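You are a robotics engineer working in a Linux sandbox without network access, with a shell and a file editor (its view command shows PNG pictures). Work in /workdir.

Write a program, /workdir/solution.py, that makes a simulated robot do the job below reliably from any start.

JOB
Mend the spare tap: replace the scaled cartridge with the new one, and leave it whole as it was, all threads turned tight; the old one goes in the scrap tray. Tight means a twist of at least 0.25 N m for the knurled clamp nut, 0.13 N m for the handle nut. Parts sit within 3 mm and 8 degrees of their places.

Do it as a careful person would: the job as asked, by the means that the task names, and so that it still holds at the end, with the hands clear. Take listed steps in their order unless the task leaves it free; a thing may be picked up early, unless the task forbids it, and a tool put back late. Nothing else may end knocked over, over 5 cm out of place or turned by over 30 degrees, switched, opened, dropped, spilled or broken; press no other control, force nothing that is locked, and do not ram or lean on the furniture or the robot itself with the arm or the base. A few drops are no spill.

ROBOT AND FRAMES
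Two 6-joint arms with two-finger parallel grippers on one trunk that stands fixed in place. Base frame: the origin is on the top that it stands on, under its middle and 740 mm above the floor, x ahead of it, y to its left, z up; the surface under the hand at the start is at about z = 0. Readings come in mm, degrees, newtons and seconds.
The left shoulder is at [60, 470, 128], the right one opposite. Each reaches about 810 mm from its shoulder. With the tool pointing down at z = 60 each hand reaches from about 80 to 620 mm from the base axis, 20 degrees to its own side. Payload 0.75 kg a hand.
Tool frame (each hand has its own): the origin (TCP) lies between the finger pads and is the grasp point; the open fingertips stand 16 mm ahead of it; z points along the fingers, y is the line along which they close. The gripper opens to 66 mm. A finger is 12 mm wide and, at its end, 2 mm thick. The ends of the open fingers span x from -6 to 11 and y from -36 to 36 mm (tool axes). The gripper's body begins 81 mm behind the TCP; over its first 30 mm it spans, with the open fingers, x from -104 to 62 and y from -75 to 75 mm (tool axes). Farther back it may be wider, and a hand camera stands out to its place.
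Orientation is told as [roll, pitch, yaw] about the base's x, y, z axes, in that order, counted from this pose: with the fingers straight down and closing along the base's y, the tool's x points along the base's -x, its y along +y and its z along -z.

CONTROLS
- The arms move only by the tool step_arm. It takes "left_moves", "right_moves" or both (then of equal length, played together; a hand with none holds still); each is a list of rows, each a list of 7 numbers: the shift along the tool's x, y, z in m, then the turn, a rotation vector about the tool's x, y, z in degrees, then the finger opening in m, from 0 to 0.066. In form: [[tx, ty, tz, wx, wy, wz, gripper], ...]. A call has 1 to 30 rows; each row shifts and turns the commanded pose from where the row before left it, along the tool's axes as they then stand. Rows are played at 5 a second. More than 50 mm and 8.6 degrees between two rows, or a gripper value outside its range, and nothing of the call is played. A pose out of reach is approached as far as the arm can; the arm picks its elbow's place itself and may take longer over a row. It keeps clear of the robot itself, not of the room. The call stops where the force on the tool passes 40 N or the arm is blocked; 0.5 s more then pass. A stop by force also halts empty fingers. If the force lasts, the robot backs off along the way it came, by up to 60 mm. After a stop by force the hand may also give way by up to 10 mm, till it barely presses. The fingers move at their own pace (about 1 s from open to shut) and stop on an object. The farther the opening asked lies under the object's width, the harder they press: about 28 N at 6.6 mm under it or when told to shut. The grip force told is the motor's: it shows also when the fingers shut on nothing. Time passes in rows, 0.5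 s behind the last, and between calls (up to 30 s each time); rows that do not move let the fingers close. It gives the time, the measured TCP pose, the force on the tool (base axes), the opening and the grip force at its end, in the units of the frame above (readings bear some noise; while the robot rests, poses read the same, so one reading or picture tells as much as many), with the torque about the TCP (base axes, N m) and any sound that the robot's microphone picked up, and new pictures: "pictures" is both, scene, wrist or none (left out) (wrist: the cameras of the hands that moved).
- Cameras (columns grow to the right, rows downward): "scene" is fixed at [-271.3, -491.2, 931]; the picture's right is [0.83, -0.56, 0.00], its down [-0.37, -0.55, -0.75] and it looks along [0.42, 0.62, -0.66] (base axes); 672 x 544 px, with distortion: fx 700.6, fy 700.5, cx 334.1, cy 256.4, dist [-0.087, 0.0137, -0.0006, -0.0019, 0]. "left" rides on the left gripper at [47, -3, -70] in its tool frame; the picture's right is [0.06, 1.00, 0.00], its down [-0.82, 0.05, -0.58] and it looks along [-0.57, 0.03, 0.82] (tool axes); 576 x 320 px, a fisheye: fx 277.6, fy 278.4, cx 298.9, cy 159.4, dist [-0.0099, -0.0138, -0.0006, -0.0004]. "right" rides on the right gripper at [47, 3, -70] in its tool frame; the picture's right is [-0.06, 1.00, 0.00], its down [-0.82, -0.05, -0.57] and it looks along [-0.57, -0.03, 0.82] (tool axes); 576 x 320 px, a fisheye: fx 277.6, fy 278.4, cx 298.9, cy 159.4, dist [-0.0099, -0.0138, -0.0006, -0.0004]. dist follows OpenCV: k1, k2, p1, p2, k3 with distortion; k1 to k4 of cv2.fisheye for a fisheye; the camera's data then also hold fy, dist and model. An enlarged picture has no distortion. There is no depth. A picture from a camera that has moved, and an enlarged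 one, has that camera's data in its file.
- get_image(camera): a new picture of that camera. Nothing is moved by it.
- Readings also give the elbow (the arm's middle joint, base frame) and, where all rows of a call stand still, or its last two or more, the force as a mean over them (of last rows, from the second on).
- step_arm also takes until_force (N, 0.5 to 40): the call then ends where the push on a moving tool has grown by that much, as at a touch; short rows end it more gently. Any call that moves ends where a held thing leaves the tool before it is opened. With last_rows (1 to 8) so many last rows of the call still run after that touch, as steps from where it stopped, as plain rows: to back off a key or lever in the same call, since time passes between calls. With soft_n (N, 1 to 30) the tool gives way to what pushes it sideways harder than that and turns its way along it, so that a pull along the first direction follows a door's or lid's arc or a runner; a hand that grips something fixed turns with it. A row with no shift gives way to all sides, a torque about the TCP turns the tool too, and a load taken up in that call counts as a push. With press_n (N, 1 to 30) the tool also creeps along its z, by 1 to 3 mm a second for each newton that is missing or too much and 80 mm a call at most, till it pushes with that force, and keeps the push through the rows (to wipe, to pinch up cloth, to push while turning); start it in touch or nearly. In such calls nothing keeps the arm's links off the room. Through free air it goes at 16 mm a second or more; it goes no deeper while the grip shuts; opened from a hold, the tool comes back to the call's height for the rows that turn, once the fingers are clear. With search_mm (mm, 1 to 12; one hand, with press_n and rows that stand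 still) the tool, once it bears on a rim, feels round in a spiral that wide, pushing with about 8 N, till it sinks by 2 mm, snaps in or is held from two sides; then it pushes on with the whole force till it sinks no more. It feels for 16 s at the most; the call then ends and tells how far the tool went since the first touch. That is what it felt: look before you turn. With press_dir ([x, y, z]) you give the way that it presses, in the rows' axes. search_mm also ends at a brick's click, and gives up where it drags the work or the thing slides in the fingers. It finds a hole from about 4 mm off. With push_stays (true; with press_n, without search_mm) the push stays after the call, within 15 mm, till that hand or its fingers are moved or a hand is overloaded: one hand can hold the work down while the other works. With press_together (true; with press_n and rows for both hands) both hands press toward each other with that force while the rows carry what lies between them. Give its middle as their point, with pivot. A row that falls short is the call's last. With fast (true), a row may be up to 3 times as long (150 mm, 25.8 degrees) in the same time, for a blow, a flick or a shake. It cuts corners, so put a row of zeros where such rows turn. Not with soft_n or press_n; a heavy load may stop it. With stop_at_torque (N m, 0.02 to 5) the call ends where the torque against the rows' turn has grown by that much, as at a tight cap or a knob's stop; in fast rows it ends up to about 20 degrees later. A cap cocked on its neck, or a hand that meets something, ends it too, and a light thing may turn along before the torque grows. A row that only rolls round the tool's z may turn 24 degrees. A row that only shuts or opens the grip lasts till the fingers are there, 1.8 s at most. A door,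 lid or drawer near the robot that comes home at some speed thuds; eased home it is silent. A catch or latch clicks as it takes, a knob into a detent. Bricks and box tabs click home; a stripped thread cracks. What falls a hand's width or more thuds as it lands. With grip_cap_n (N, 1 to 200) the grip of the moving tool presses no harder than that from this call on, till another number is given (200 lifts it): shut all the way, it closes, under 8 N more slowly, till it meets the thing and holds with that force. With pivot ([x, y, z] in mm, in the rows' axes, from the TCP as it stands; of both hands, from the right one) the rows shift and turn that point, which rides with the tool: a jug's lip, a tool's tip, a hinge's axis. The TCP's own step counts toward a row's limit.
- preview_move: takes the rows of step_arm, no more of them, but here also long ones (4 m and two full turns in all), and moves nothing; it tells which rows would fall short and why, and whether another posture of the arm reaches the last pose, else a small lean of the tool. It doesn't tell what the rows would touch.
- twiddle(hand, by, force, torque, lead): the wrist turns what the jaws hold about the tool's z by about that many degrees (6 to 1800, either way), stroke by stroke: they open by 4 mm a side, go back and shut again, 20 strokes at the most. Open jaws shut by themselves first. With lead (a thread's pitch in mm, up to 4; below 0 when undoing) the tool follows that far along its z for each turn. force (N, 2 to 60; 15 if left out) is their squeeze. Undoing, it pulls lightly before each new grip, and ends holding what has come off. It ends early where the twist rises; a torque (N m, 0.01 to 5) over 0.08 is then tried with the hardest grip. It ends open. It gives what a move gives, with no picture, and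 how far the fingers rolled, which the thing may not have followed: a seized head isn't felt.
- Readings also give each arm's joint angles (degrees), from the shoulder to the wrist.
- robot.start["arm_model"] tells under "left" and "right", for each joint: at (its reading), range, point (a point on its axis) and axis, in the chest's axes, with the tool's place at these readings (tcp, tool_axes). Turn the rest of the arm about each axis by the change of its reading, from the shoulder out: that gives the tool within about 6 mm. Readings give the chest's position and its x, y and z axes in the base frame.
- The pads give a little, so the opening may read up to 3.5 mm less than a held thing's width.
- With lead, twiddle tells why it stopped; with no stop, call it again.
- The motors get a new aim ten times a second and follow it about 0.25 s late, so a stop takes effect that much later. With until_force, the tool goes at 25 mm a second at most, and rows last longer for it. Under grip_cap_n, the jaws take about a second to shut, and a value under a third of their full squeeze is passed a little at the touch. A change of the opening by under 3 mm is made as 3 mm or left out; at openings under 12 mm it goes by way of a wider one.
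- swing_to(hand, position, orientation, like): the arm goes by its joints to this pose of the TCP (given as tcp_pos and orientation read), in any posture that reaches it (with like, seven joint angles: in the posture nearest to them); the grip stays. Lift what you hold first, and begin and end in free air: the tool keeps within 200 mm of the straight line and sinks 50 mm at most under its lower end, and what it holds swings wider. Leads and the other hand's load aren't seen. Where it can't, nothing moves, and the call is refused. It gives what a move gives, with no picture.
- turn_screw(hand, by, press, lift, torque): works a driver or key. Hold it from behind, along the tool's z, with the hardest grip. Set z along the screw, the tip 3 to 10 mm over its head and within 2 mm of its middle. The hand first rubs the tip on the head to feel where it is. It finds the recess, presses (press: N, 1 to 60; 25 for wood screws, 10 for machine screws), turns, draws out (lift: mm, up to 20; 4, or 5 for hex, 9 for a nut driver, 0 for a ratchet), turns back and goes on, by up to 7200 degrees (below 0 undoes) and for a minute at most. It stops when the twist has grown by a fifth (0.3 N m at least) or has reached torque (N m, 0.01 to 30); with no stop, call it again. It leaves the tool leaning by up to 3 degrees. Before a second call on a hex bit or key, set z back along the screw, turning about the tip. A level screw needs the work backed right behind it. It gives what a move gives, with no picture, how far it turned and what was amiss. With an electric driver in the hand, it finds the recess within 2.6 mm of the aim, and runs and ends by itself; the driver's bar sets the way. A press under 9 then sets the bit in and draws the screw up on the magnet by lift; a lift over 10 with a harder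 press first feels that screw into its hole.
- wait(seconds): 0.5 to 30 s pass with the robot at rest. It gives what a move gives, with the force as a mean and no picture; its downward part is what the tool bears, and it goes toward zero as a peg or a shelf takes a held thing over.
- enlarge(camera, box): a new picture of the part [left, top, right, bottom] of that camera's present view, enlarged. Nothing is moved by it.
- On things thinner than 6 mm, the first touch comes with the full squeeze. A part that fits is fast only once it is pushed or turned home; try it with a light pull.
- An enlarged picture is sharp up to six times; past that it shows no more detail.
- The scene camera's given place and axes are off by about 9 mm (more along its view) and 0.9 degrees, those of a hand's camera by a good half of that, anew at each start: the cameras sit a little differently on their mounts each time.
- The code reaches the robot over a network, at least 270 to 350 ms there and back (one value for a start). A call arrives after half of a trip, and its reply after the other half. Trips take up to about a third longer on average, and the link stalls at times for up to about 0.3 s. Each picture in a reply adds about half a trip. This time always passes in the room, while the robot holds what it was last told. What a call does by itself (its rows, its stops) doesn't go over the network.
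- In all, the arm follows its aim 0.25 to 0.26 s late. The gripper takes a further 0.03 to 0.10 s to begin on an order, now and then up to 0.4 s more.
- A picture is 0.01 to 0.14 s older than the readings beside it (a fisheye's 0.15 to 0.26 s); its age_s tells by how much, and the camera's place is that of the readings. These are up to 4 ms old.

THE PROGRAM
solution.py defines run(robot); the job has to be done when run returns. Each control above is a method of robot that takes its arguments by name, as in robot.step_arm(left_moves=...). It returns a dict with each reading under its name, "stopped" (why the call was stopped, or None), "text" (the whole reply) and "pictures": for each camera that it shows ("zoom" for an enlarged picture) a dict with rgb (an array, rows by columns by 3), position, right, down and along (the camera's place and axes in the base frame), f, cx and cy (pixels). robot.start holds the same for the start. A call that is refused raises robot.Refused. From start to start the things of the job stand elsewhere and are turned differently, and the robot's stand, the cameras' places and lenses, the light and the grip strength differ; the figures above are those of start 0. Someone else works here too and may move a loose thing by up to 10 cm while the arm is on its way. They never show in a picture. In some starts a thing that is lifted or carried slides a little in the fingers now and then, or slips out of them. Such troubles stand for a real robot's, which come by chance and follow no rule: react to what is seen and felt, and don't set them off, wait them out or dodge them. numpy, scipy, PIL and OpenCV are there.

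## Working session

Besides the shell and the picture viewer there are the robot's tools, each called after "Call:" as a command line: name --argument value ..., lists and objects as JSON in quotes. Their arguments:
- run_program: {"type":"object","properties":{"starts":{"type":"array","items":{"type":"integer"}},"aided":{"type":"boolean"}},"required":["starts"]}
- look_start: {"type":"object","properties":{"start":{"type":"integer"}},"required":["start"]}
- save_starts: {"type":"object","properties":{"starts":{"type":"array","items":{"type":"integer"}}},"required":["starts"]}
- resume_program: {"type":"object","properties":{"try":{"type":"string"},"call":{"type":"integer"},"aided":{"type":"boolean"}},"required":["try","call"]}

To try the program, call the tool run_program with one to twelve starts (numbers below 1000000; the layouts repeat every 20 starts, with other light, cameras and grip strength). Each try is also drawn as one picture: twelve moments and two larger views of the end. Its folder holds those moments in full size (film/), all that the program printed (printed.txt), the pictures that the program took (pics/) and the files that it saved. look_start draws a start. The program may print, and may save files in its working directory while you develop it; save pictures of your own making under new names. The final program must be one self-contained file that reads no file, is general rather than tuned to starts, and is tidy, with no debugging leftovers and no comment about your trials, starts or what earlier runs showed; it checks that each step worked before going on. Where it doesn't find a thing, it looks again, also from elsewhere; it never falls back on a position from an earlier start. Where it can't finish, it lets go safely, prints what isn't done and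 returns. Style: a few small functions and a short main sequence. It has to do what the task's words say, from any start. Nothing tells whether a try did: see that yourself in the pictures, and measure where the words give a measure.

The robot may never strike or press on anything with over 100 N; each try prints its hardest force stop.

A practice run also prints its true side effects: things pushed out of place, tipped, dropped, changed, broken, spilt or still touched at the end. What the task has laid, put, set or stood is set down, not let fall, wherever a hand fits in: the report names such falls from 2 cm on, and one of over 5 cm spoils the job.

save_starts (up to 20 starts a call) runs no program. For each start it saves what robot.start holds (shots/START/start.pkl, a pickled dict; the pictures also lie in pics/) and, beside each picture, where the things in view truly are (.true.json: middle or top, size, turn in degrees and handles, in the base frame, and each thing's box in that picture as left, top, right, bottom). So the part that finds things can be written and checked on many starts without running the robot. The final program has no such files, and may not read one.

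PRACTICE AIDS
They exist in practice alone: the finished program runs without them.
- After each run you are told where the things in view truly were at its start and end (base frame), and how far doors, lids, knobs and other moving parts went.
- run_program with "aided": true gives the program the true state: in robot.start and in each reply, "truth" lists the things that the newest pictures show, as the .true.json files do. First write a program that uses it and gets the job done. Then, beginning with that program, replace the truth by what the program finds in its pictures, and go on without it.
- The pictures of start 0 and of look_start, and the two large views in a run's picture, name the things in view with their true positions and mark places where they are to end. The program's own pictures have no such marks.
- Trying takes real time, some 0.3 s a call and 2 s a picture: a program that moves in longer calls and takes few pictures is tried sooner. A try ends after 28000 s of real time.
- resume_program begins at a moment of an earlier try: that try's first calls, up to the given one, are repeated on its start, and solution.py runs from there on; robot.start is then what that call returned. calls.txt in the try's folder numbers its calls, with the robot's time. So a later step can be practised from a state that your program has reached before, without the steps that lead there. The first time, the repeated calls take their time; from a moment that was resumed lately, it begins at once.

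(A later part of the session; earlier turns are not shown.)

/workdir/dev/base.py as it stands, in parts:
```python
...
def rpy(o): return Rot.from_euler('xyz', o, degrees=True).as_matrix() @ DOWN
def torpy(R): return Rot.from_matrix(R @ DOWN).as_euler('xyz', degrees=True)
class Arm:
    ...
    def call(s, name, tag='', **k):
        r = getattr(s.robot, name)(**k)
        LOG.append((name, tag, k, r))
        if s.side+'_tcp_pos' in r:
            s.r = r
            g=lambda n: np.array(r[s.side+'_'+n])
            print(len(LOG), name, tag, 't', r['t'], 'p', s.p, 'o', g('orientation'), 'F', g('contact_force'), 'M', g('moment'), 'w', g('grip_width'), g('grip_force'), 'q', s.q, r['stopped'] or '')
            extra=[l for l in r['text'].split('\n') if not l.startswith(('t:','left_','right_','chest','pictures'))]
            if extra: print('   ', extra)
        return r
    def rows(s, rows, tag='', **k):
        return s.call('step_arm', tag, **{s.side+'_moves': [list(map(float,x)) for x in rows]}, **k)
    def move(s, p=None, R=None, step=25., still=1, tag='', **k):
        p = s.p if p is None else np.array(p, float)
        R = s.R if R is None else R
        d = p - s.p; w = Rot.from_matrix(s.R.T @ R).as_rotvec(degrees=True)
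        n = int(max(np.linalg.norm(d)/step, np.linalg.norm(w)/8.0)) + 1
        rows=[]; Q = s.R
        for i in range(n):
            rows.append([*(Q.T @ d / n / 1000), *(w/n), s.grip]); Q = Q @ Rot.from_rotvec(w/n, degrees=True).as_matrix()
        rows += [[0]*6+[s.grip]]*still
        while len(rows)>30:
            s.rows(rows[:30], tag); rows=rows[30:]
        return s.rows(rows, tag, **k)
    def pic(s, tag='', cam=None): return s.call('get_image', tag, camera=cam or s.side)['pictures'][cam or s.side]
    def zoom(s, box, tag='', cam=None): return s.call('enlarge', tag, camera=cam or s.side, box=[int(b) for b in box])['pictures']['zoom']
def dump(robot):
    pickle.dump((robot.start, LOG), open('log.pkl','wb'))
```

Call:
run_program --starts '[0]' --aided true

```text
start 0: the program ran to its end; ended at 68 s after 52 calls; force stops 0; side effects: none; picture: runs/004_start0/film.png
truly, at the start (base frame, mm): new cartridge middle [69.0, 69.0, 41.0], turned -1.0 degrees; tap handle middle [270.0, 237.0, 154.0], turned -180.0 degrees; dome cover middle [270.0, 202.0, 117.0], turned 180.0 degrees; handle nut middle [270.0, 203.0, 174.0], turned -180.0 degrees; scrap top [287.0, -13.0, 4.0], turned 125.0 degrees; water filter base middle [270.0, -518.0, 34.0], turned -90.0 degrees; housing seal middle [405.0, -427.0, 19.0], turned -90.0 degrees; housing seal middle [405.0, -517.0, 19.0], turned -90.0 degrees; sediment cartridge middle [305.0, -282.0, 50.0], turned -90.0 degrees; seal rest middle [405.0, -517.0, 8.0], turned -90.0 degrees; carbon cartridge middle [205.0, -282.0, 50.0], turned -90.0 degrees; mineral cartridge middle [405.0, -282.0, 50.0], turned -90.0 degrees; housing seal middle [405.0, -607.0, 19.0], turned -90.0 degrees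; spare tap body middle [270.0, 243.0, 58.0], turned 180.0 degrees; leaflet middle [576.0, -517.0, 133.0], turned -90.0 degrees; flow knob middle [325.0, -203.0, 13.0], turned -90.0 degrees
truly, at the end (base frame, mm): new cartridge middle [69.0, 69.0, 41.0], turned -1.0 degrees; tap handle middle [270.0, 237.0, 154.0], turned -180.0 degrees; dome cover middle [270.0, 202.0, 117.0], turned 180.0 degrees; handle nut middle [270.0, 203.0, 174.0], turned -180.0 degrees; scrap top [287.0, -13.0, 4.0], turned 125.0 degrees; spare tap body middle [270.0, 243.0, 58.0], turned 180.0 degrees; leaflet middle [524.0, 92.0, 133.0], turned -97.0 degrees; water filter base middle [270.0, -518.0, 34.0], turned -90.0 degrees; scrap tray middle [287.0, -13.0, 11.0], turned 125.0 degrees; housing seal middle [405.0, -427.0, 19.0], turned -90.0 degrees; housing seal middle [405.0, -517.0, 19.0], turned -90.0 degrees; sediment cartridge middle [305.0, -282.0, 50.0], turned -90.0 degrees; seal rest middle [405.0, -517.0, 8.0], turned -90.0 degrees; carbon cartridge middle [205.0, -282.0, 50.0], turned -90.0 degrees; mineral cartridge middle [405.0, -282.0, 50.0], turned -90.0 degrees; housing seal middle [405.0, -607.0, 19.0], turned -90.0 degrees
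    0.2  91.6 -39.2] 
    ["left joints allow a turn about the tool's z of: [130.0, -210.0]"]
43 step_arm ax2 1 t 58.3 p [272.3 202.4 236.4] o [ -0.4   0.2 -90.7] F [ 3.1 -4.5  3.8] M [ 0.13  0.07 -0.02] w 66.0 0.1 q [ 51.5  -3.1   0.   92.1   0.2  91.4 -39.2] 
    ["left joints allow a turn about the tool's z of: [130.0, -210.0]"]
44 step_arm ax2 1 t 59.5 p [272.3 202.3 236.2] o [ -0.4   0.1 -90.7] F [ 2.7 -3.6  4. ] M [ 0.15  0.1  -0.01] w 66.0 0.1 q [ 51.5  -3.2   0.   92.2   0.2  91.3 -39.2] 
    ["left joints allow a turn about the tool's z of: [130.0, -210.0]"]
45 step_arm ax2 1 t 60.6 p [272.2 202.4 235.2] o [ -0.4   0.1 -90.7] F [ 3.9 -3.9  3.7] M [ 0.15  0.09 -0.02] w 66.0 0.0 q [ 51.5  -3.2   0.   92.4   0.2  91.1 -39.2] 
    ["left joints allow a turn about the tool's z of: [130.0, -210.0]"]
46 step_arm ax2 1 t 61.7 p [271.5 201.7 234.2] o [ -0.3   0.1 -90.7] F [ 2.3 -3.1  3.3] M [ 0.14  0.11 -0.01] w 66.0 0.0 q [ 51.6  -3.2   0.   92.6   0.2  90.9 -39.1] 
    ["left joints allow a turn about the tool's z of: [130.0, -210.0]"]
47 step_arm ax2 -1 t 62.8 p [271.4 201.8 234.1] o [ -0.4   0.1 -90.7] F [ 1.6 -1.5 -0.5] M [-0.03 -0.06  0.  ] w 66.0 0.1 q [ 51.6  -3.2   0.   92.6   0.2  90.9 -39.1] 
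    ["left joints allow a turn about the tool's z of: [130.0, -210.0]"]
48 step_arm ax2 -1 t 63.9 p [271.3 202.  234.1] o [ -0.4   0.2 -90.7] F [ 2.  -1.1 -0.4] M [-0.07 -0.13 -0.03] w 66.0 0.0 q [ 51.6  -3.2   0.   92.6   0.2  91.  -39.1] 
    ["left joints allow a turn about the tool's z of: [130.0, -210.0]"]
49 step_arm ax2 -1 t 65.0 p [271.  202.4 234.3] o [ -0.5   0.3 -90.7] F [ 1.1  0.  -1.2] M [-0.11 -0.11 -0.04] w 66.0 0.1 q [ 51.6  -3.2   0.   92.6   0.2  91.2 -39.1] 
    ["left joints allow a turn about the tool's z of: [130.0, -210.0]"]
50 step_arm ax2 -1 t 66.1 p [270.5 202.9 234.4] o [ -0.6   0.4 -90.7] F [-1.   0.5 -2.8] M [-0.16 -0.12  0.02] w 66.0 0.1 q [ 51.6  -3.2   0.   92.6   0.2  91.4 -39.1] 
    ["left joints allow a turn about the tool's z of: [130.0, -210.0]"]
51 step_arm ax2 -1 t 67.2 p [270.6 202.9 234.6] o [ -0.6   0.4 -90.7] F [-0.8  1.  -2.7] M [-0.09 -0.12 -0.01] w 66.0 0.0 q [ 51.6  -3.2   0.   92.6   0.2  91.4 -39.1] 
    ["left joints allow a turn about the tool's z of: [130.0, -210.0]"]
52 step_arm ax2 -1 t 68.2 p [270.6 203.  234.8] o [ -0.6   0.4 -90.7] F [-1.9  2.  -3.9] M [-0.13 -0.12  0.01] w 66.0 0.1 q [ 51.6  -3.2   0.   92.5   0.2  91.5 -39.1] 
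    ["left joints allow a turn about the tool's z of: [130.0, -210.0]"]
```

```bash
cd /workdir; grep -v "joints allow" runs/004_start0/printed.txt | cut -c1-200; ls runs/004_start0/pics | grep png; python3 -c "
import cv2, numpy as np,glob
f=sorted(glob.glob('runs/004_start0/pics/*left*.png'))[1:]
ims=[cv2.imread(x) for x in f]
cv2.imwrite('tmp/a.png',np.vstack([np.hstack(ims[:2]),np.hstack([ims[2],ims[6]]),np.hstack(ims[7:9])]))
"
```

```text
1 step_arm zero t 1.0 p [332.8 463.2 292.7] o [0.2 0.8 0.1] F [-1.7  0.1 -0.7] M [-0.08 -0.11 -0.02] w 66.0 0.1 q [  1.6 -14.7   0.   93.3  -0.1 102.2   1.5] 
2 step_arm zero t 2.1 p [332.8 463.2 292.8] o [0.2 0.8 0.1] F [-1.2  0.5 -1.1] M [-0.06 -0.12 -0.02] w 66.0 0.1 q [  1.6 -14.7   0.   93.3  -0.1 102.2   1.5] 
3 step_arm go t 5.4 p [266.6 205.9 238.3] o [ 0.7  0.3 -0.1] F [-4.6  5.7 -4.1] M [ 0.1   0.16 -0.01] w 66.0 0.1 q [52.1 -4.1  0.  92.9 -0.2 92.  52. ] 
4 step_arm go t 6.7 p [269.9 201.6 240.6] o [ 0.1 -0.2 -0.1] F [-4.2  5.4 -2.3] M [0.08 0.15 0.01] w 66.0 0.0 q [52.1 -3.6  0.  91.9 -0.2 91.7 52. ] 
5 step_arm go t 8.2 p [270.9 201.7 240.4] o [-0.1 -0.2 -0.1] F [-3.6  2.7 -1.6] M [ 0.14  0.06 -0.01] w 66.0 0.0 q [51.9 -3.6  0.  91.8 -0.1 91.6 51.7] 
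8 step_arm yaw45 t 11.1 p [272.5 201.4 240.6] o [-0.4  0.  44.6] F [-1.2  4.  -1.9] M [-0.04 -0.13  0.  ] w 66.0 0.1 q [51.7 -3.5  0.  91.8  0.  91.3 96.3] 
9 step_arm yaw90 t 13.0 p [272.8 201.2 240.6] o [-0.3  0.4 90.2] F [-1.2  2.3 -0.6] M [-0.06 -0.09  0.01] w 66.0 0.1 q [ 51.7  -3.5   0.   91.7   0.   91.2 141.9] 
10 step_arm yaw45 t 14.9 p [272.5 201.6 240.4] o [-0.3  0.  45.4] F [-3.4  4.2 -3.2] M [-0.13 -0.09  0.02] w 66.0 0.1 q [51.7 -3.4  0.  91.7  0.  91.4 97. ] 
11 step_arm yaw0 t 16.9 p [273.2 200.8 240.4] o [-0.4 -0.4  0.3] F [ 0.6 -0.5  1.7] M [0.13 0.13 0.02] w 66.0 0.2 q [51.7 -3.4  0.  91.7  0.  91.2 51.9] 
12 step_arm yaw-45 t 18.9 p [273.  201.  240.1] o [  0.   -0.4 -45.1] F [-2.5  3.1 -2.1] M [-0.17 -0.1   0.  ] w 66.0 0.1 q [51.7 -3.4  0.  91.7 -0.1 91.3  6.5] 
13 step_arm yaw-90 t 20.9 p [273.4 201.  240.1] o [  0.4  -0.3 -89.7] F [ 1.1 -0.8  1.4] M [0.05 0.09 0.  ] w 66.0 0.0 q [ 51.7  -3.4   0.   91.7  -0.2  91.2 -38.1] 
14 step_arm yaw-135 t 22.8 p [273.3 201.3 240. ] o [   0.4    0.1 -135. ] F [-0.8  1.4 -0.9] M [-0.1  -0.02  0.03] w 66.0 0.1 q [ 51.7  -3.4   0.   91.7  -0.2  91.3 -83.4] 
15 step_arm yaw-180 t 24.6 p [273.4 201.7 240.1] o [  0.2   0.4 180. ] F [ 1.7 -2.5  1.9] M [0.1  0.1  0.07] w 66.0 0.1 q [  51.7   -3.4    0.    91.7   -0.2   91.3 -128.4] 
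16 step_arm  t 28.3 p [271.8 202.1 239.5] o [ -0.1  -0.1 -90.8] F [ 1.5  0.7 -0.1] M [-0.04 -0.16 -0.04] w 66.0 0.0 q [ 51.6  -3.4   0.   91.8   0.1  91.6 -39.2] 
17 step_arm ax0 1 t 29.4 p [271.7 202.2 239.5] o [ -0.1  -0.1 -90.8] F [ 1.1 -0.3 -0.2] M [-0.1  -0.13 -0.01] w 66.0 0.1 q [ 51.6  -3.4   0.   91.8   0.1  91.6 -39.2] 
18 step_arm ax0 1 t 30.6 p [271.6 202.4 239.1] o [ -0.2   0.  -90.8] F [ 2.9 -4.7  2.8] M [-0.02 -0.09 -0.01] w 66.0 0.0 q [ 51.6  -3.4   0.   91.9   0.1  91.6 -39.2] 
19 step_arm ax0 1 t 31.7 p [271.5 202.5 239. ] o [ -0.2   0.  -90.8] F [ 2.5 -4.3  2. ] M [-0.01 -0.11  0.01] w 66.0 0.0 q [ 51.6  -3.4   0.   91.9   0.1  91.6 -39.2] 
20 step_arm ax0 1 t 32.8 p [271.5 203.6 237.7] o [ -0.3   0.2 -90.8] F [ 4.1 -4.6  2.6] M [ 0.05 -0.02 -0.01] w 66.0 0.0 q [ 51.5  -3.4   0.   92.2   0.1  91.6 -39.3] 
21 step_arm ax0 1 t 33.9 p [271.3 204.5 236.5] o [ -0.5   0.4 -90.8] F [ 4.7 -6.2  3.8] M [ 0.08 -0.03  0.01] w 66.0 0.0 q [ 51.4  -3.4   0.   92.4   0.1  91.6 -39.5] 
22 step_arm ax0 1 t 35.0 p [271.8 205.6 236.6] o [ -0.5   0.4 -90.8] F [ 4.6 -5.8  3.3] M [ 0.04 -0.08  0.  ] w 66.0 0.0 q [ 51.2  -3.5   0.   92.5   0.1  91.6 -39.6] 
23 step_arm ax0 -1 t 36.2 p [271.7 205.8 236.6] o [ -0.5   0.4 -90.8] F [ 5.2 -5.8  1.7] M [ 0.03 -0.05 -0.01] w 66.0 0.0 q [ 51.2  -3.5   0.   92.6   0.1  91.6 -39.6] 
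24 step_arm ax0 -1 t 37.3 p [271.6 205.9 236.6] o [ -0.5   0.4 -90.8] F [ 2.8 -4.   0.8] M [-0.04 -0.07 -0.01] w 66.0 0.1 q [ 51.2  -3.6   0.   92.6   0.1  91.6 -39.6] 
25 step_arm ax0 -1 t 38.4 p [271.5 206.  236.6] o [ -0.5   0.4 -90.7] F [ 3.5 -3.4  1.7] M [ 0.11  0.07 -0.02] w 66.0 0.1 q [ 51.2  -3.6   0.   92.6   0.1  91.6 -39.5] 
26 step_arm ax0 -1 t 39.5 p [271.5 205.6 236.7] o [ -0.5   0.4 -90.7] F [-0.3  0.8 -1.6] M [-0.02 -0.07  0.01] w 66.0 0.0 q [ 51.3  -3.6   0.   92.6   0.1  91.6 -39.4] 
27 step_arm ax0 -1 t 40.6 p [271.5 205.5 236.9] o [ -0.5   0.4 -90.7] F [-0.4  0.9 -1.2] M [0.06 0.   0.02] w 66.0 0.0 q [ 51.3  -3.6   0.   92.6   0.1  91.6 -39.4] 
28 step_arm ax0 -1 t 41.7 p [270.3 204.6 236.9] o [ -0.5   0.3 -90.6] F [-1.9  2.2 -2.9] M [-0.01 -0.02 -0.01] w 66.0 0.0 q [ 51.5  -3.6   0.   92.6   0.1  91.6 -39.1] 
29 step_arm ax1 1 t 42.8 p [270.2 204.3 237.1] o [ -0.5   0.3 -90.7] F [-2.2  1.9 -2.2] M [-0.03 -0.04  0.02] w 66.0 0.2 q [ 51.6  -3.6   0.   92.5   0.1  91.6 -39.1] 
30 step_arm ax1 1 t 43.9 p [270.3 204.  237.5] o [ -0.4   0.2 -90.8] F [-4.   4.5 -3.9] M [ 0.01 -0.09  0.02] w 66.0 0.1 q [ 51.6  -3.6   0.   92.4   0.1  91.6 -39.3] 
31 step_arm ax1 1 t 45.0 p [271.3 203.1 238.8] o [ -0.3   0.1 -90.8] F [-4.1  4.9 -3.9] M [-0.14 -0.16  0.03] w 66.0 0.0 q [ 51.5  -3.5   0.   92.    0.1  91.7 -39.3] 
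32 step_arm ax1 1 t 46.1 p [271.6 202.7 239. ] o [ -0.3   0.1 -90.8] F [-3.7  4.2 -4.1] M [-0.11 -0.09 -0.01] w 66.0 0.1 q [ 51.5  -3.4   0.   91.9   0.1  91.7 -39.3] 
33 step_arm ax1 1 t 47.2 p [273.4 202.4 238.8] o [ -0.3   0.1 -90.8] F [-3.4  4.1 -3.4] M [-0.09 -0.1   0.03] w 66.0 0.0 q [ 51.3  -3.1   0.   91.6   0.1  91.8 -39.5] 
34 step_arm ax1 1 t 48.3 p [275.  203.4 238.9] o [ -0.3   0.1 -90.8] F [-3.3  3.  -2.3] M [ 0.03 -0.04  0.05] w 66.0 0.1 q [ 51.   -3.1   0.   91.5   0.1  91.8 -39.8] 
35 step_arm ax1 -1 t 49.5 p [275.1 203.4 239. ] o [ -0.3   0.  -90.8] F [-1.8  2.5 -2.5] M [-0.13 -0.13 -0.03] w 66.0 0.0 q [ 51.   -3.1   0.   91.5   0.1  91.8 -39.8] 
36 step_arm ax1 -1 t 50.6 p [275.1 203.3 239.1] o [ -0.3   0.  -90.8] F [-1.2  0.9 -0.9] M [-0.1  -0.12 -0.02] w 66.0 0.1 q [ 51.   -3.1   0.   91.5   0.1  91.8 -39.8] 
37 step_arm ax1 -1 t 51.7 p [274.7 203.  239.2] o [ -0.3   0.  -90.7] F [ 1.3 -0.7  0.7] M [-0.1  -0.11  0.01] w 66.0 0.1 q [ 51.1  -3.1   0.   91.5   0.2  91.8 -39.6] 
38 step_arm ax1 -1 t 52.8 p [273.7 202.6 239.3] o [ -0.3   0.  -90.7] F [ 0.5 -0.9 -0.7] M [-0.09 -0.1  -0.01] w 66.0 0.1 q [ 51.3  -3.1   0.   91.5   0.2  91.8 -39.5] 
39 step_arm ax1 -1 t 53.8 p [273.1 201.8 239.2] o [ -0.3   0.  -90.7] F [ 2.7 -3.1  0.8] M [-0.05 -0.05  0.03] w 66.0 0.1 q [ 51.4  -3.1   0.   91.5   0.2  91.8 -39.3] 
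40 step_arm ax1 -1 t 54.9 p [272.9 202.1 238.8] o [ -0.3   0.1 -90.7] F [ 4.3 -4.2  3.3] M [ 0.12  0.05 -0.04] w 66.0 0.1 q [ 51.4  -3.1   0.   91.6   0.2  91.8 -39.3] 
41 step_arm ax2 1 t 56.0 p [272.4 202.4 237.1] o [ -0.4   0.2 -90.7] F [ 4.2 -4.2  4.1] M [ 0.17  0.08 -0.04] w 66.0 0.1 q [ 51.5  -3.1   0.   92.    0.2  91.6 -39.2] 
42 step_arm ax2 1 t 57.2 p [272.3 202.5 237. ] o [ -0.4   0.2 -90.7] F [ 4.4 -5.4  3. ] M [0.1  0.06 0.  ] w 66.0 0.0 q [ 51.5  -3.1   0.   92.    0.2  91.6 -39.2] 
43 step_arm ax2 1 t 58.3 p [272.3 202.4 236.4] o [ -0.4   0.2 -90.7] F [ 3.1 -4.5  3.8] M [ 0.13  0.07 -0.02] w 66.0 0.1 q [ 51.5  -3.1   0.   92.1   0.2  91.4 -39.2] 
44 step_arm ax2 1 t 59.5 p [272.3 202.3 236.2] o [ -0.4   0.1 -90.7] F [ 2.7 -3.6  4. ] M [ 0.15  0.1  -0.01] w 66.0 0.1 q [ 51.5  -3.2   0.   92.2   0.2  91.3 -39.2] 
45 step_arm ax2 1 t 60.6 p [272.2 202.4 235.2] o [ -0.4   0.1 -90.7] F [ 3.9 -3.9  3.7] M [ 0.15  0.09 -0.02] w 66.0 0.0 q [ 51.5  -3.2   0.   92.4   0.2  91.1 -39.2] 
46 step_arm ax2 1 t 61.7 p [271.5 201.7 234.2] o [ -0.3   0.1 -90.7] F [ 2.3 -3.1  3.3] M [ 0.14  0.11 -0.01] w 66.0 0.0 q [ 51.6  -3.2   0.   92.6   0.2  90.9 -39.1] 
47 step_arm ax2 -1 t 62.8 p [271.4 201.8 234.1] o [ -0.4   0.1 -90.7] F [ 1.6 -1.5 -0.5] M [-0.03 -0.06  0.  ] w 66.0 0.1 q [ 51.6  -3.2   0.   92.6   0.2  90.9 -39.1] 
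48 step_arm ax2 -1 t 63.9 p [271.3 202.  234.1] o [ -0.4   0.2 -90.7] F [ 2.  -1.1 -0.4] M [-0.07 -0.13 -0.03] w 66.0 0.0 q [ 51.6  -3.2   0.   92.6   0.2  91.  -39.1] 
49 step_arm ax2 -1 t 65.0 p [271.  202.4 234.3] o [ -0.5   0.3 -90.7] F [ 1.1  0.  -1.2] M [-0.11 -0.11 -0.04] w 66.0 0.1 q [ 51.6  -3.2   0.   92.6   0.2  91.2 -39.1] 
50 step_arm ax2 -1 t 66.1 p [270.5 202.9 234.4] o [ -0.6   0.4 -90.7] F [-1.   0.5 -2.8] M [-0.16 -0.12  0.02] w 66.0 0.1 q [ 51.6  -3.2   0.   92.6   0.2  91.4 -39.1] 
51 step_arm ax2 -1 t 67.2 p [270.6 202.9 234.6] o [ -0.6   0.4 -90.7] F [-0.8  1.  -2.7] M [-0.09 -0.12 -0.01] w 66.0 0.0 q [ 51.6  -3.2   0.   92.6   0.2  91.4 -39.1] 
52 step_arm ax2 -1 t 68.2 p [270.6 203.  234.8] o [ -0.6   0.4 -90.7] F [-1.9  2.  -3.9] M [-0.13 -0.12  0.01] w 66.0 0.1 q [ 51.6  -3.2   0.   92.5   0.2  91.5 -39.1] 
000_left.png
000_right.png
000_scene.png
007_left.png
008_zoom.png
009_left.png
011_left.png
012_left.png
013_left.png
015_left.png
016_left.png
017_left.png
019_left.png
```

View /workdir/tmp/a.png

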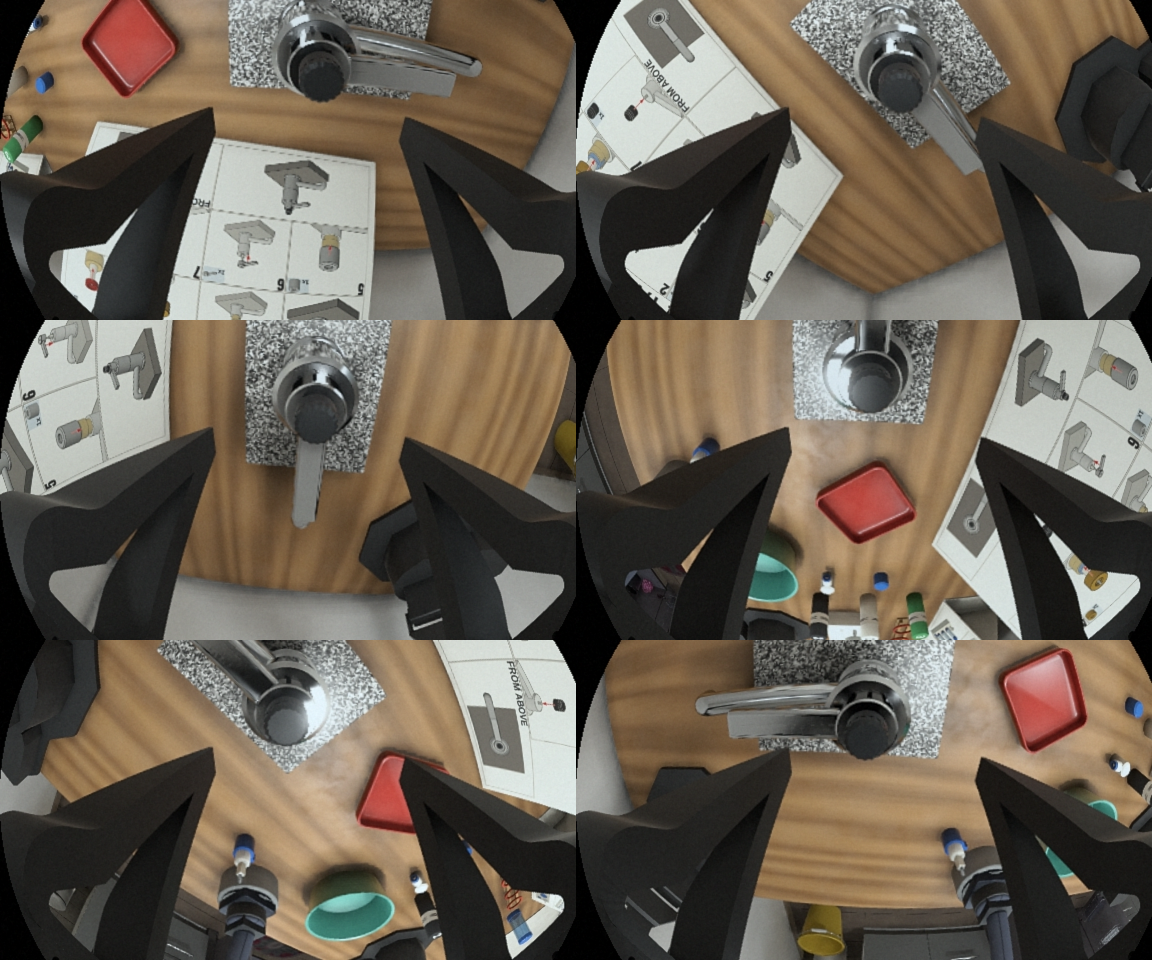

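```bash
cd /workdir
sed -i "s/if not l.startswith(('t:','left_','right_','chest','pictures'))/if not l.startswith(('t:','left_','right_','chest','pictures')) and 'joints allow' not in l/" dev/base.py
python3 - <<'E'
s=open('/workdir/dev/base.py').read()
s=s.replace("np.linalg.norm(w)/8.0))","np.linalg.norm(w)/(20.0 if np.hypot(*w[:2])<1e-6 else 8.0)))")
open('/workdir/dev/base.py','w').write(s)
E
cat > dev/e2.py <<'E'
import sys,io
def run(robot):
    sys.stdout=open('out.txt','w')
    try: main(robot)
    finally: dump(robot); sys.stdout.close(); sys.stdout=sys.__stdout__
def main(robot):
    a=Arm(robot,'left')
    T={t['name']:t for t in robot.start['truth']}
    c=np.array(T['handle nut']['centre'])
    a.move([a.p[0],a.p[1],300],rpy([0,0,0]))
    a.move([c[0],c[1],250],rpy([0,0,0]),pictures='wrist',tag='cal',still=2)
    a.zoom([200,0,400,120])
    def roll(y):
        d=y-torpy(a.R)[2]
        n=int(abs(d)/20)+1
        a.rows([[0,0,0,0,0,-d/n,0.066]]*n+[[0]*6+[0.066]]*2,f'cal',pictures='wrist')
    for y in (45,90,45,0,-45,-90,-135,-170,-90,0): roll(y)
    rng=np.random.default_rng(0)
    for i in range(24):
        yaw=[0,0,45,90,90,45,0,-45,-90,-90,-45,0][i%12]
        p=[c[0]+rng.uniform(-50,30),c[1]+rng.uniform(-40,60),rng.uniform(225,290)]
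        R=Rot.from_euler('z',yaw,degrees=True).as_matrix()@rpy([rng.uniform(-10,10),rng.uniform(-5,20),0])
        a.move(p,R,pictures='wrist',tag='cal',still=2)
    a.move([c[0],c[1],250],rpy([0,0,0]),pictures='wrist',tag='cal',still=2)
    for ax in range(3):
        for sg in (1,-1,-1,1):
            row=[0]*6+[0.066]; row[ax]=sg*0.012
            a.rows([row]+[[0]*6+[0.066]]*2,'cal',pictures='wrist')
    for w in (0.04,0.02,0.0):
        a.rows([[0]*6+[w]]*3,'grip',pictures='wrist')
    a.zoom([260,90,350,170])
E
cat dev/base.py dev/e2.py > solution.py
```

```text
(no output)
```

Call:
run_program --starts '[0,1,2]' --aided true

```text
start 0: the program ran to its end; ended at 116 s after 54 calls; force stops 0; side effects: none; picture: runs/005_start0/film.png
truly, at the start (base frame, mm): new cartridge middle [69.0, 69.0, 41.0], turned -1.0 degrees; tap handle middle [270.0, 237.0, 154.0], turned -180.0 degrees; dome cover middle [270.0, 202.0, 117.0], turned 180.0 degrees; handle nut middle [270.0, 203.0, 174.0], turned -180.0 degrees; scrap top [287.0, -13.0, 4.0], turned 125.0 degrees; water filter base middle [270.0, -518.0, 34.0], turned -90.0 degrees; housing seal middle [405.0, -427.0, 19.0], turned -90.0 degrees; housing seal middle [405.0, -517.0, 19.0], turned -90.0 degrees; sediment cartridge middle [305.0, -282.0, 50.0], turned -90.0 degrees; seal rest middle [405.0, -517.0, 8.0], turned -90.0 degrees; carbon cartridge middle [205.0, -282.0, 50.0], turned -90.0 degrees; mineral cartridge middle [405.0, -282.0, 50.0], turned -90.0 degrees; housing seal middle [405.0, -607.0, 19.0], turned -90.0 degrees; spare tap body middle [270.0, 243.0, 58.0], turned 180.0 degrees; leaflet middle [576.0, -517.0, 133.0], turned -90.0 degrees; flow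 knob middle [325.0, -203.0, 13.0], turned -90.0 degrees
truly, at the end (base frame, mm): new cartridge middle [69.0, 69.0, 41.0], turned -1.0 degrees; tap handle middle [270.0, 237.0, 154.0], turned -180.0 degrees; dome cover middle [270.0, 202.0, 117.0], turned 180.0 degrees; handle nut middle [270.0, 203.0, 174.0], turned -180.0 degrees; scrap top [287.0, -13.0, 4.0], turned 125.0 degrees; spare tap body middle [270.0, 243.0, 58.0], turned 180.0 degrees; water filter base middle [270.0, -518.0, 34.0], turned -90.0 degrees; leaflet middle [524.0, 92.0, 133.0], turned -97.0 degrees; scrap tray middle [287.0, -13.0, 11.0], turned 125.0 degrees; housing seal middle [405.0, -427.0, 19.0], turned -90.0 degrees; housing seal middle [405.0, -517.0, 19.0], turned -90.0 degrees; sediment cartridge middle [305.0, -282.0, 50.0], turned -90.0 degrees; seal rest middle [405.0, -517.0, 8.0], turned -90.0 degrees; carbon cartridge middle [205.0, -282.0, 50.0], turned -90.0 degrees; mineral cartridge middle [405.0, -282.0, 50.0], turned -90.0 degrees; housing seal middle [405.0, -607.0, 19.0], turned -90.0 degrees

start 1: the program ran to its end; ended at 113 s after 54 calls; force stops 0; side effects: none; picture: runs/005_start1/film.png
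truly, at the start (base frame, mm): new cartridge middle [110.0, 24.0, 41.0], turned -101.0 degrees; tap handle middle [270.0, 187.0, 154.0], turned -180.0 degrees; dome cover middle [270.0, 152.0, 117.0], turned 180.0 degrees; handle nut middle [270.0, 153.0, 174.0], turned -180.0 degrees; scrap top [343.0, -82.0, 4.0], turned -56.0 degrees; sediment cartridge middle [305.0, -332.0, 50.0], turned -90.0 degrees; water filter base middle [270.0, -568.0, 34.0], turned -90.0 degrees; spare tap body middle [270.0, 193.0, 58.0], turned 180.0 degrees; carbon cartridge middle [205.0, -332.0, 50.0], turned -90.0 degrees; mineral cartridge middle [405.0, -332.0, 50.0], turned -90.0 degrees; housing seal middle [405.0, -477.0, 19.0], turned -90.0 degrees; housing seal middle [405.0, -567.0, 19.0], turned -90.0 degrees; seal rest middle [405.0, -567.0, 8.0], turned -90.0 degrees; leaflet middle [555.0, 132.0, 133.0], turned -85.0 degrees; leaflet middle [576.0, -567.0, 133.0], turned -90.0 degrees; housing seal middle [405.0, -658.0, 19.0], turned -90.0 degrees
truly, at the end (base frame, mm): new cartridge middle [110.0, 24.0, 41.0], turned -101.0 degrees; tap handle middle [270.0, 187.0, 154.0], turned -180.0 degrees; dome cover middle [270.0, 152.0, 117.0], turned 180.0 degrees; handle nut middle [270.0, 153.0, 174.0], turned -180.0 degrees; scrap top [343.0, -82.0, 4.0], turned -56.0 degrees; spare tap body middle [270.0, 193.0, 58.0], turned 180.0 degrees; sediment cartridge middle [305.0, -332.0, 50.0], turned -90.0 degrees; water filter base middle [270.0, -568.0, 34.0], turned -90.0 degrees; carbon cartridge middle [205.0, -332.0, 50.0], turned -90.0 degrees; mineral cartridge middle [405.0, -332.0, 50.0], turned -90.0 degrees; housing seal middle [405.0, -477.0, 19.0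], turned -90.0 degrees; leaflet middle [555.0, 132.0, 133.0], turned -85.0 degrees; housing seal middle [405.0, -567.0, 19.0], turned -90.0 degrees; seal rest middle [405.0, -567.0, 8.0], turned -90.0 degrees; scrap tray middle [343.0, -82.0, 11.0], turned -56.0 degrees; leaflet middle [576.0, -567.0, 133.0], turned -90.0 degrees

start 2: the program ran to its end; ended at 110 s after 54 calls; force stops 0; side effects: none; picture: runs/005_start2/film.png
truly, at the start (base frame, mm): new cartridge middle [136.0, 37.0, 41.0], turned -163.0 degrees; tap handle middle [320.0, 237.0, 154.0], turned -180.0 degrees; dome cover middle [320.0, 202.0, 117.0], turned 180.0 degrees; handle nut middle [320.0, 203.0, 174.0], turned -180.0 degrees; scrap top [327.0, -46.0, 4.0], turned -112.0 degrees; water filter base middle [320.0, -518.0, 34.0], turned -90.0 degrees; spare tap body middle [320.0, 243.0, 58.0], turned 180.0 degrees; carbon cartridge middle [255.0, -282.0, 50.0], turned -90.0 degrees; sediment cartridge middle [355.0, -282.0, 50.0], turned -90.0 degrees; housing seal middle [455.0, -427.0, 19.0], turned -90.0 degrees; housing seal middle [455.0, -517.0, 19.0], turned -90.0 degrees; seal rest middle [455.0, -517.0, 8.0], turned -90.0 degrees; mineral cartridge middle [455.0, -282.0, 50.0], turned -90.0 degrees; housing seal middle [455.0, -607.0, 19.0], turned -90.0 degrees; leaflet middle [626.0, -517.0, 133.0], turned -90.0 degrees; leaflet middle [607.0, 255.0, 133.0], turned -89.0 degrees
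truly, at the end (base frame, mm): new cartridge middle [136.0, 37.0, 41.0], turned -163.0 degrees; tap handle middle [320.0, 237.0, 154.0], turned -180.0 degrees; dome cover middle [320.0, 202.0, 117.0], turned 180.0 degrees; handle nut middle [320.0, 203.0, 174.0], turned -180.0 degrees; scrap top [327.0, -46.0, 4.0], turned -112.0 degrees; spare tap body middle [320.0, 243.0, 58.0], turned 180.0 degrees; water filter base middle [320.0, -518.0, 34.0], turned -90.0 degrees; leaflet middle [607.0, 255.0, 133.0], turned -89.0 degrees; carbon cartridge middle [255.0, -282.0, 50.0], turned -90.0 degrees; sediment cartridge middle [355.0, -282.0, 50.0], turned -90.0 degrees; housing seal middle [455.0, -427.0, 19.0], turned -90.0 degrees; housing seal middle [455.0, -517.0, 19.0], turned -90.0 degrees; scrap tray middle [327.0, -46.0, 11.0], turned -112.0 degrees; seal rest middle [455.0, -517.0, 8.0], turned -90.0 degrees; mineral cartridge middle [455.0, -282.0, 50.0], turned -90.0 degrees; housing seal middle [455.0, -607.0, 19.0], turned -90.0 degrees
```

```bash
cd /workdir; cat > dev/geo.py <<'E'
import pickle, numpy as np, cv2
from scipy.spatial.transform import Rotation as Rot
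np.set_printoptions(precision=2, suppress=True, linewidth=160)
DOWN = np.diag([-1.0, 1.0, -1.0])
def rpy(o): return Rot.from_euler('xyz', o, degrees=True).as_matrix() @ DOWN
def torpy(R): return Rot.from_matrix(R @ DOWN).as_euler('xyz', degrees=True)
def pose(R,p):
    T=np.eye(4); T[:3,:3]=Rot.from_matrix(R).as_matrix(); T[:3,3]=p; return T
def se3(v): return pose(Rot.from_rotvec(v[3:],degrees=True).as_matrix(), v[:3])
def vec(T): return np.r_[T[:3,3], Rot.from_matrix(T[:3,:3]).as_rotvec(degrees=True)]
inv=np.linalg.inv
def campose(p): return pose(np.c_[p['right'],p['down'],p['along']], p['position'])
def toolpose(r,side='left'): return pose(rpy(r[side+'_orientation']), r[side+'_tcp_pos'])
def project(pic,T,X):
    Y=(np.asarray(X,float)-T[:3,3])@T[:3,:3]
    x,y,z=Y[...,0],Y[...,1],Y[...,2]
    if pic.get('model')=='fisheye':
        r=np.hypot(x,y)+1e-9; th=np.arctan2(r,z); t2=th*th; k=pic['dist']
        s=th*(1+t2*(k[0]+t2*(k[1]+t2*(k[2]+t2*k[3]))))/r
        u,v=x*s,y*s
    else:
        z=np.maximum(z,1e-3); u,v=x/z,y/z
        if pic.get('model')=='radial':
            k1,k2,p1,p2,k3=pic['dist']; r2=u*u+v*v; g=1+r2*(k1+r2*(k2+r2*k3))
            u,v=u*g+2*p1*u*v+p2*(r2+2*u*u), v*g+p1*(r2+2*v*v)+2*p2*u*v
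    return np.stack([u*pic['f']+pic['cx'], v*pic.get('fy',pic['f'])+pic['cy']],-1)
def rays(pic,T,uv):
    uv=np.asarray(uv,float).reshape(-1,1,2)
    K=np.array([[pic['f'],0,pic['cx']],[0,pic.get('fy',pic['f']),pic['cy']],[0,0,1]])
    if pic.get('model')=='fisheye': n=cv2.fisheye.undistortPoints(uv,K,np.array(pic['dist']))
    else: n=cv2.undistortPoints(uv,K,np.array(pic['dist']) if pic.get('model')=='radial' else None)
    d=np.c_[n[:,0],np.ones(len(n))]
    d/=np.linalg.norm(d,axis=1)[:,None]
    return d@T[:3,:3].T
def onplane(pic,T,uv,z):
    d=rays(pic,T,uv); return T[:3,3]+d*((z-T[2,3])/d[:,2])[:,None]
def ortho(pic,T,x0,y0,nx,ny,z,res,img=None):
    gx,gy=np.meshgrid(x0+np.arange(nx)*res,y0+np.arange(ny)*res)
    uv=project(pic,T,np.dstack([gx,gy,np.full_like(gx,z)])).astype(np.float32)
    return cv2.remap(pic['rgb'] if img is None else img,uv[...,0],uv[...,1],cv2.INTER_CUBIC)
def load(run): return pickle.load(open(f'/workdir/runs/{run}/log.pkl','rb'))
def save(name,im): cv2.imwrite(f'/workdir/tmp/{name}.png',im[...,::-1] if im.ndim==3 else im)
E
cat > tmp/t.py <<'E'
import sys; sys.path.insert(0,'dev')
from geo import *
rows=[]
for s in range(3):
    st,L=load(f'005_start{s}')
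    c=[t for t in st['truth'] if t['name']=='handle nut'][0]['centre']
    V=[l[3] for l in L if l[1]=='cal']
    row=[]
    for i in (0,2,14,19):
        p=V[i]['pictures']['left']
        row.append(ortho(p,campose(p),c[0]-110,c[1]-110,330,360,28,2/3))
    rows.append(np.hstack(row))
    print(vec(inv(toolpose(V[0]))@campose(V[0]['pictures']['left'])), {k:v for k,v in p.items() if k in('f','cx','cy','fy','dist')})
    z=L[2][3]['pictures']['zoom']; print({k:(v if k!='rgb' else v.shape) for k,v in z.items()}, vec(inv(campose(V[0]['pictures']['left']))@campose(z)))
save('a',np.vstack(rows))
rows=[]
for s in range(3):
    st,L=load(f'005_start{s}')
    rows.append(np.hstack([L[2][3]['pictures']['zoom']['rgb'],L[-2][3]['pictures']['left']['rgb'],L[-1][3]['pictures']['zoom']['rgb']]))
save('b',np.vstack(rows))
E
python3 tmp/t.py
```

```text
[ 46.7   -2.18 -69.24 -28.   -26.45  83.58] {'f': 277.6, 'cx': 298.9, 'cy': 159.4, 'fy': 278.4, 'dist': array([-0.01, -0.01, -0.  , -0.  ])}
{'position': array([222.9, 203.2, 321.1]), 'right': array([-0.06,  1.  ,  0.01]), 'down': array([0.81, 0.04, 0.58]), 'along': array([ 0.58,  0.04, -0.81]), 'f': 666.6, 'cx': 284.1, 'cy': 564.5, 'age_s': 0.21, 'rgb': (576, 576, 3)} [-0.1   0.13 -0.03 -0.02 -0.02 -0.01]
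[ 47.73  -3.37 -69.05 -27.97 -26.41  83.7 ] {'f': 277.6, 'cx': 298.9, 'cy': 159.4, 'fy': 278.4, 'dist': array([-0.01, -0.01, -0.  , -0.  ])}
{'position': array([218.9, 152.1, 320.5]), 'right': array([-0.06,  1.  , -0.  ]), 'down': array([0.81, 0.05, 0.58]), 'along': array([ 0.58,  0.03, -0.82]), 'f': 666.6, 'cx': 284.1, 'cy': 564.5, 'age_s': 0.22, 'rgb': (576, 576, 3)} [-0.1  -0.   -0.   -0.01 -0.01 -0.01]
[ 48.05  -2.73 -69.46 -28.11 -26.5   83.49] {'f': 277.6, 'cx': 298.9, 'cy': 159.4, 'fy': 278.4, 'dist': array([-0.01, -0.01, -0.  , -0.  ])}
{'position': array([271.6, 202. , 323. ]), 'right': array([-0.07,  1.  ,  0.01]), 'down': array([0.82, 0.05, 0.57]), 'along': array([ 0.57,  0.04, -0.82]), 'f': 666.6, 'cx': 284.1, 'cy': 564.5, 'age_s': 0.253, 'rgb': (576, 576, 3)} [-0.01  0.14 -0.02 -0.01 -0.01 -0.01]Traceback (most recent call last):
  File "/workdir/tmp/t.py", line 19, in <module>
    rows.append(np.hstack([L[2][3]['pictures']['zoom']['rgb'],L[-2][3]['pictures']['left']['rgb'],L[-1][3]['pictures']['zoom']['rgb']]))
                ~~~~~~~~~^^^^^^^^^^^^^^^^^^^^^^^^^^^^^^^^^^^^^^^^^^^^^^^^^^^^^^^^^^^^^^^^^^^^^^^^^^^^^^^^^^^^^^^^^^^^^^^^^^^^^^^^^^^^^^
    return _nx.concatenate(arrs, 1, dtype=dtype, casting=casting)
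           ~~~~~~~~~~~~~~~^^^^^^^^^^^^^^^^^^^^^^^^^^^^^^^^^^^^^^^
ValueError: all the input array dimensions except for the concatenation axis must match exactly, but along dimension 0, the array at index 0 has size 576 and the array at index 1 has size 320
```

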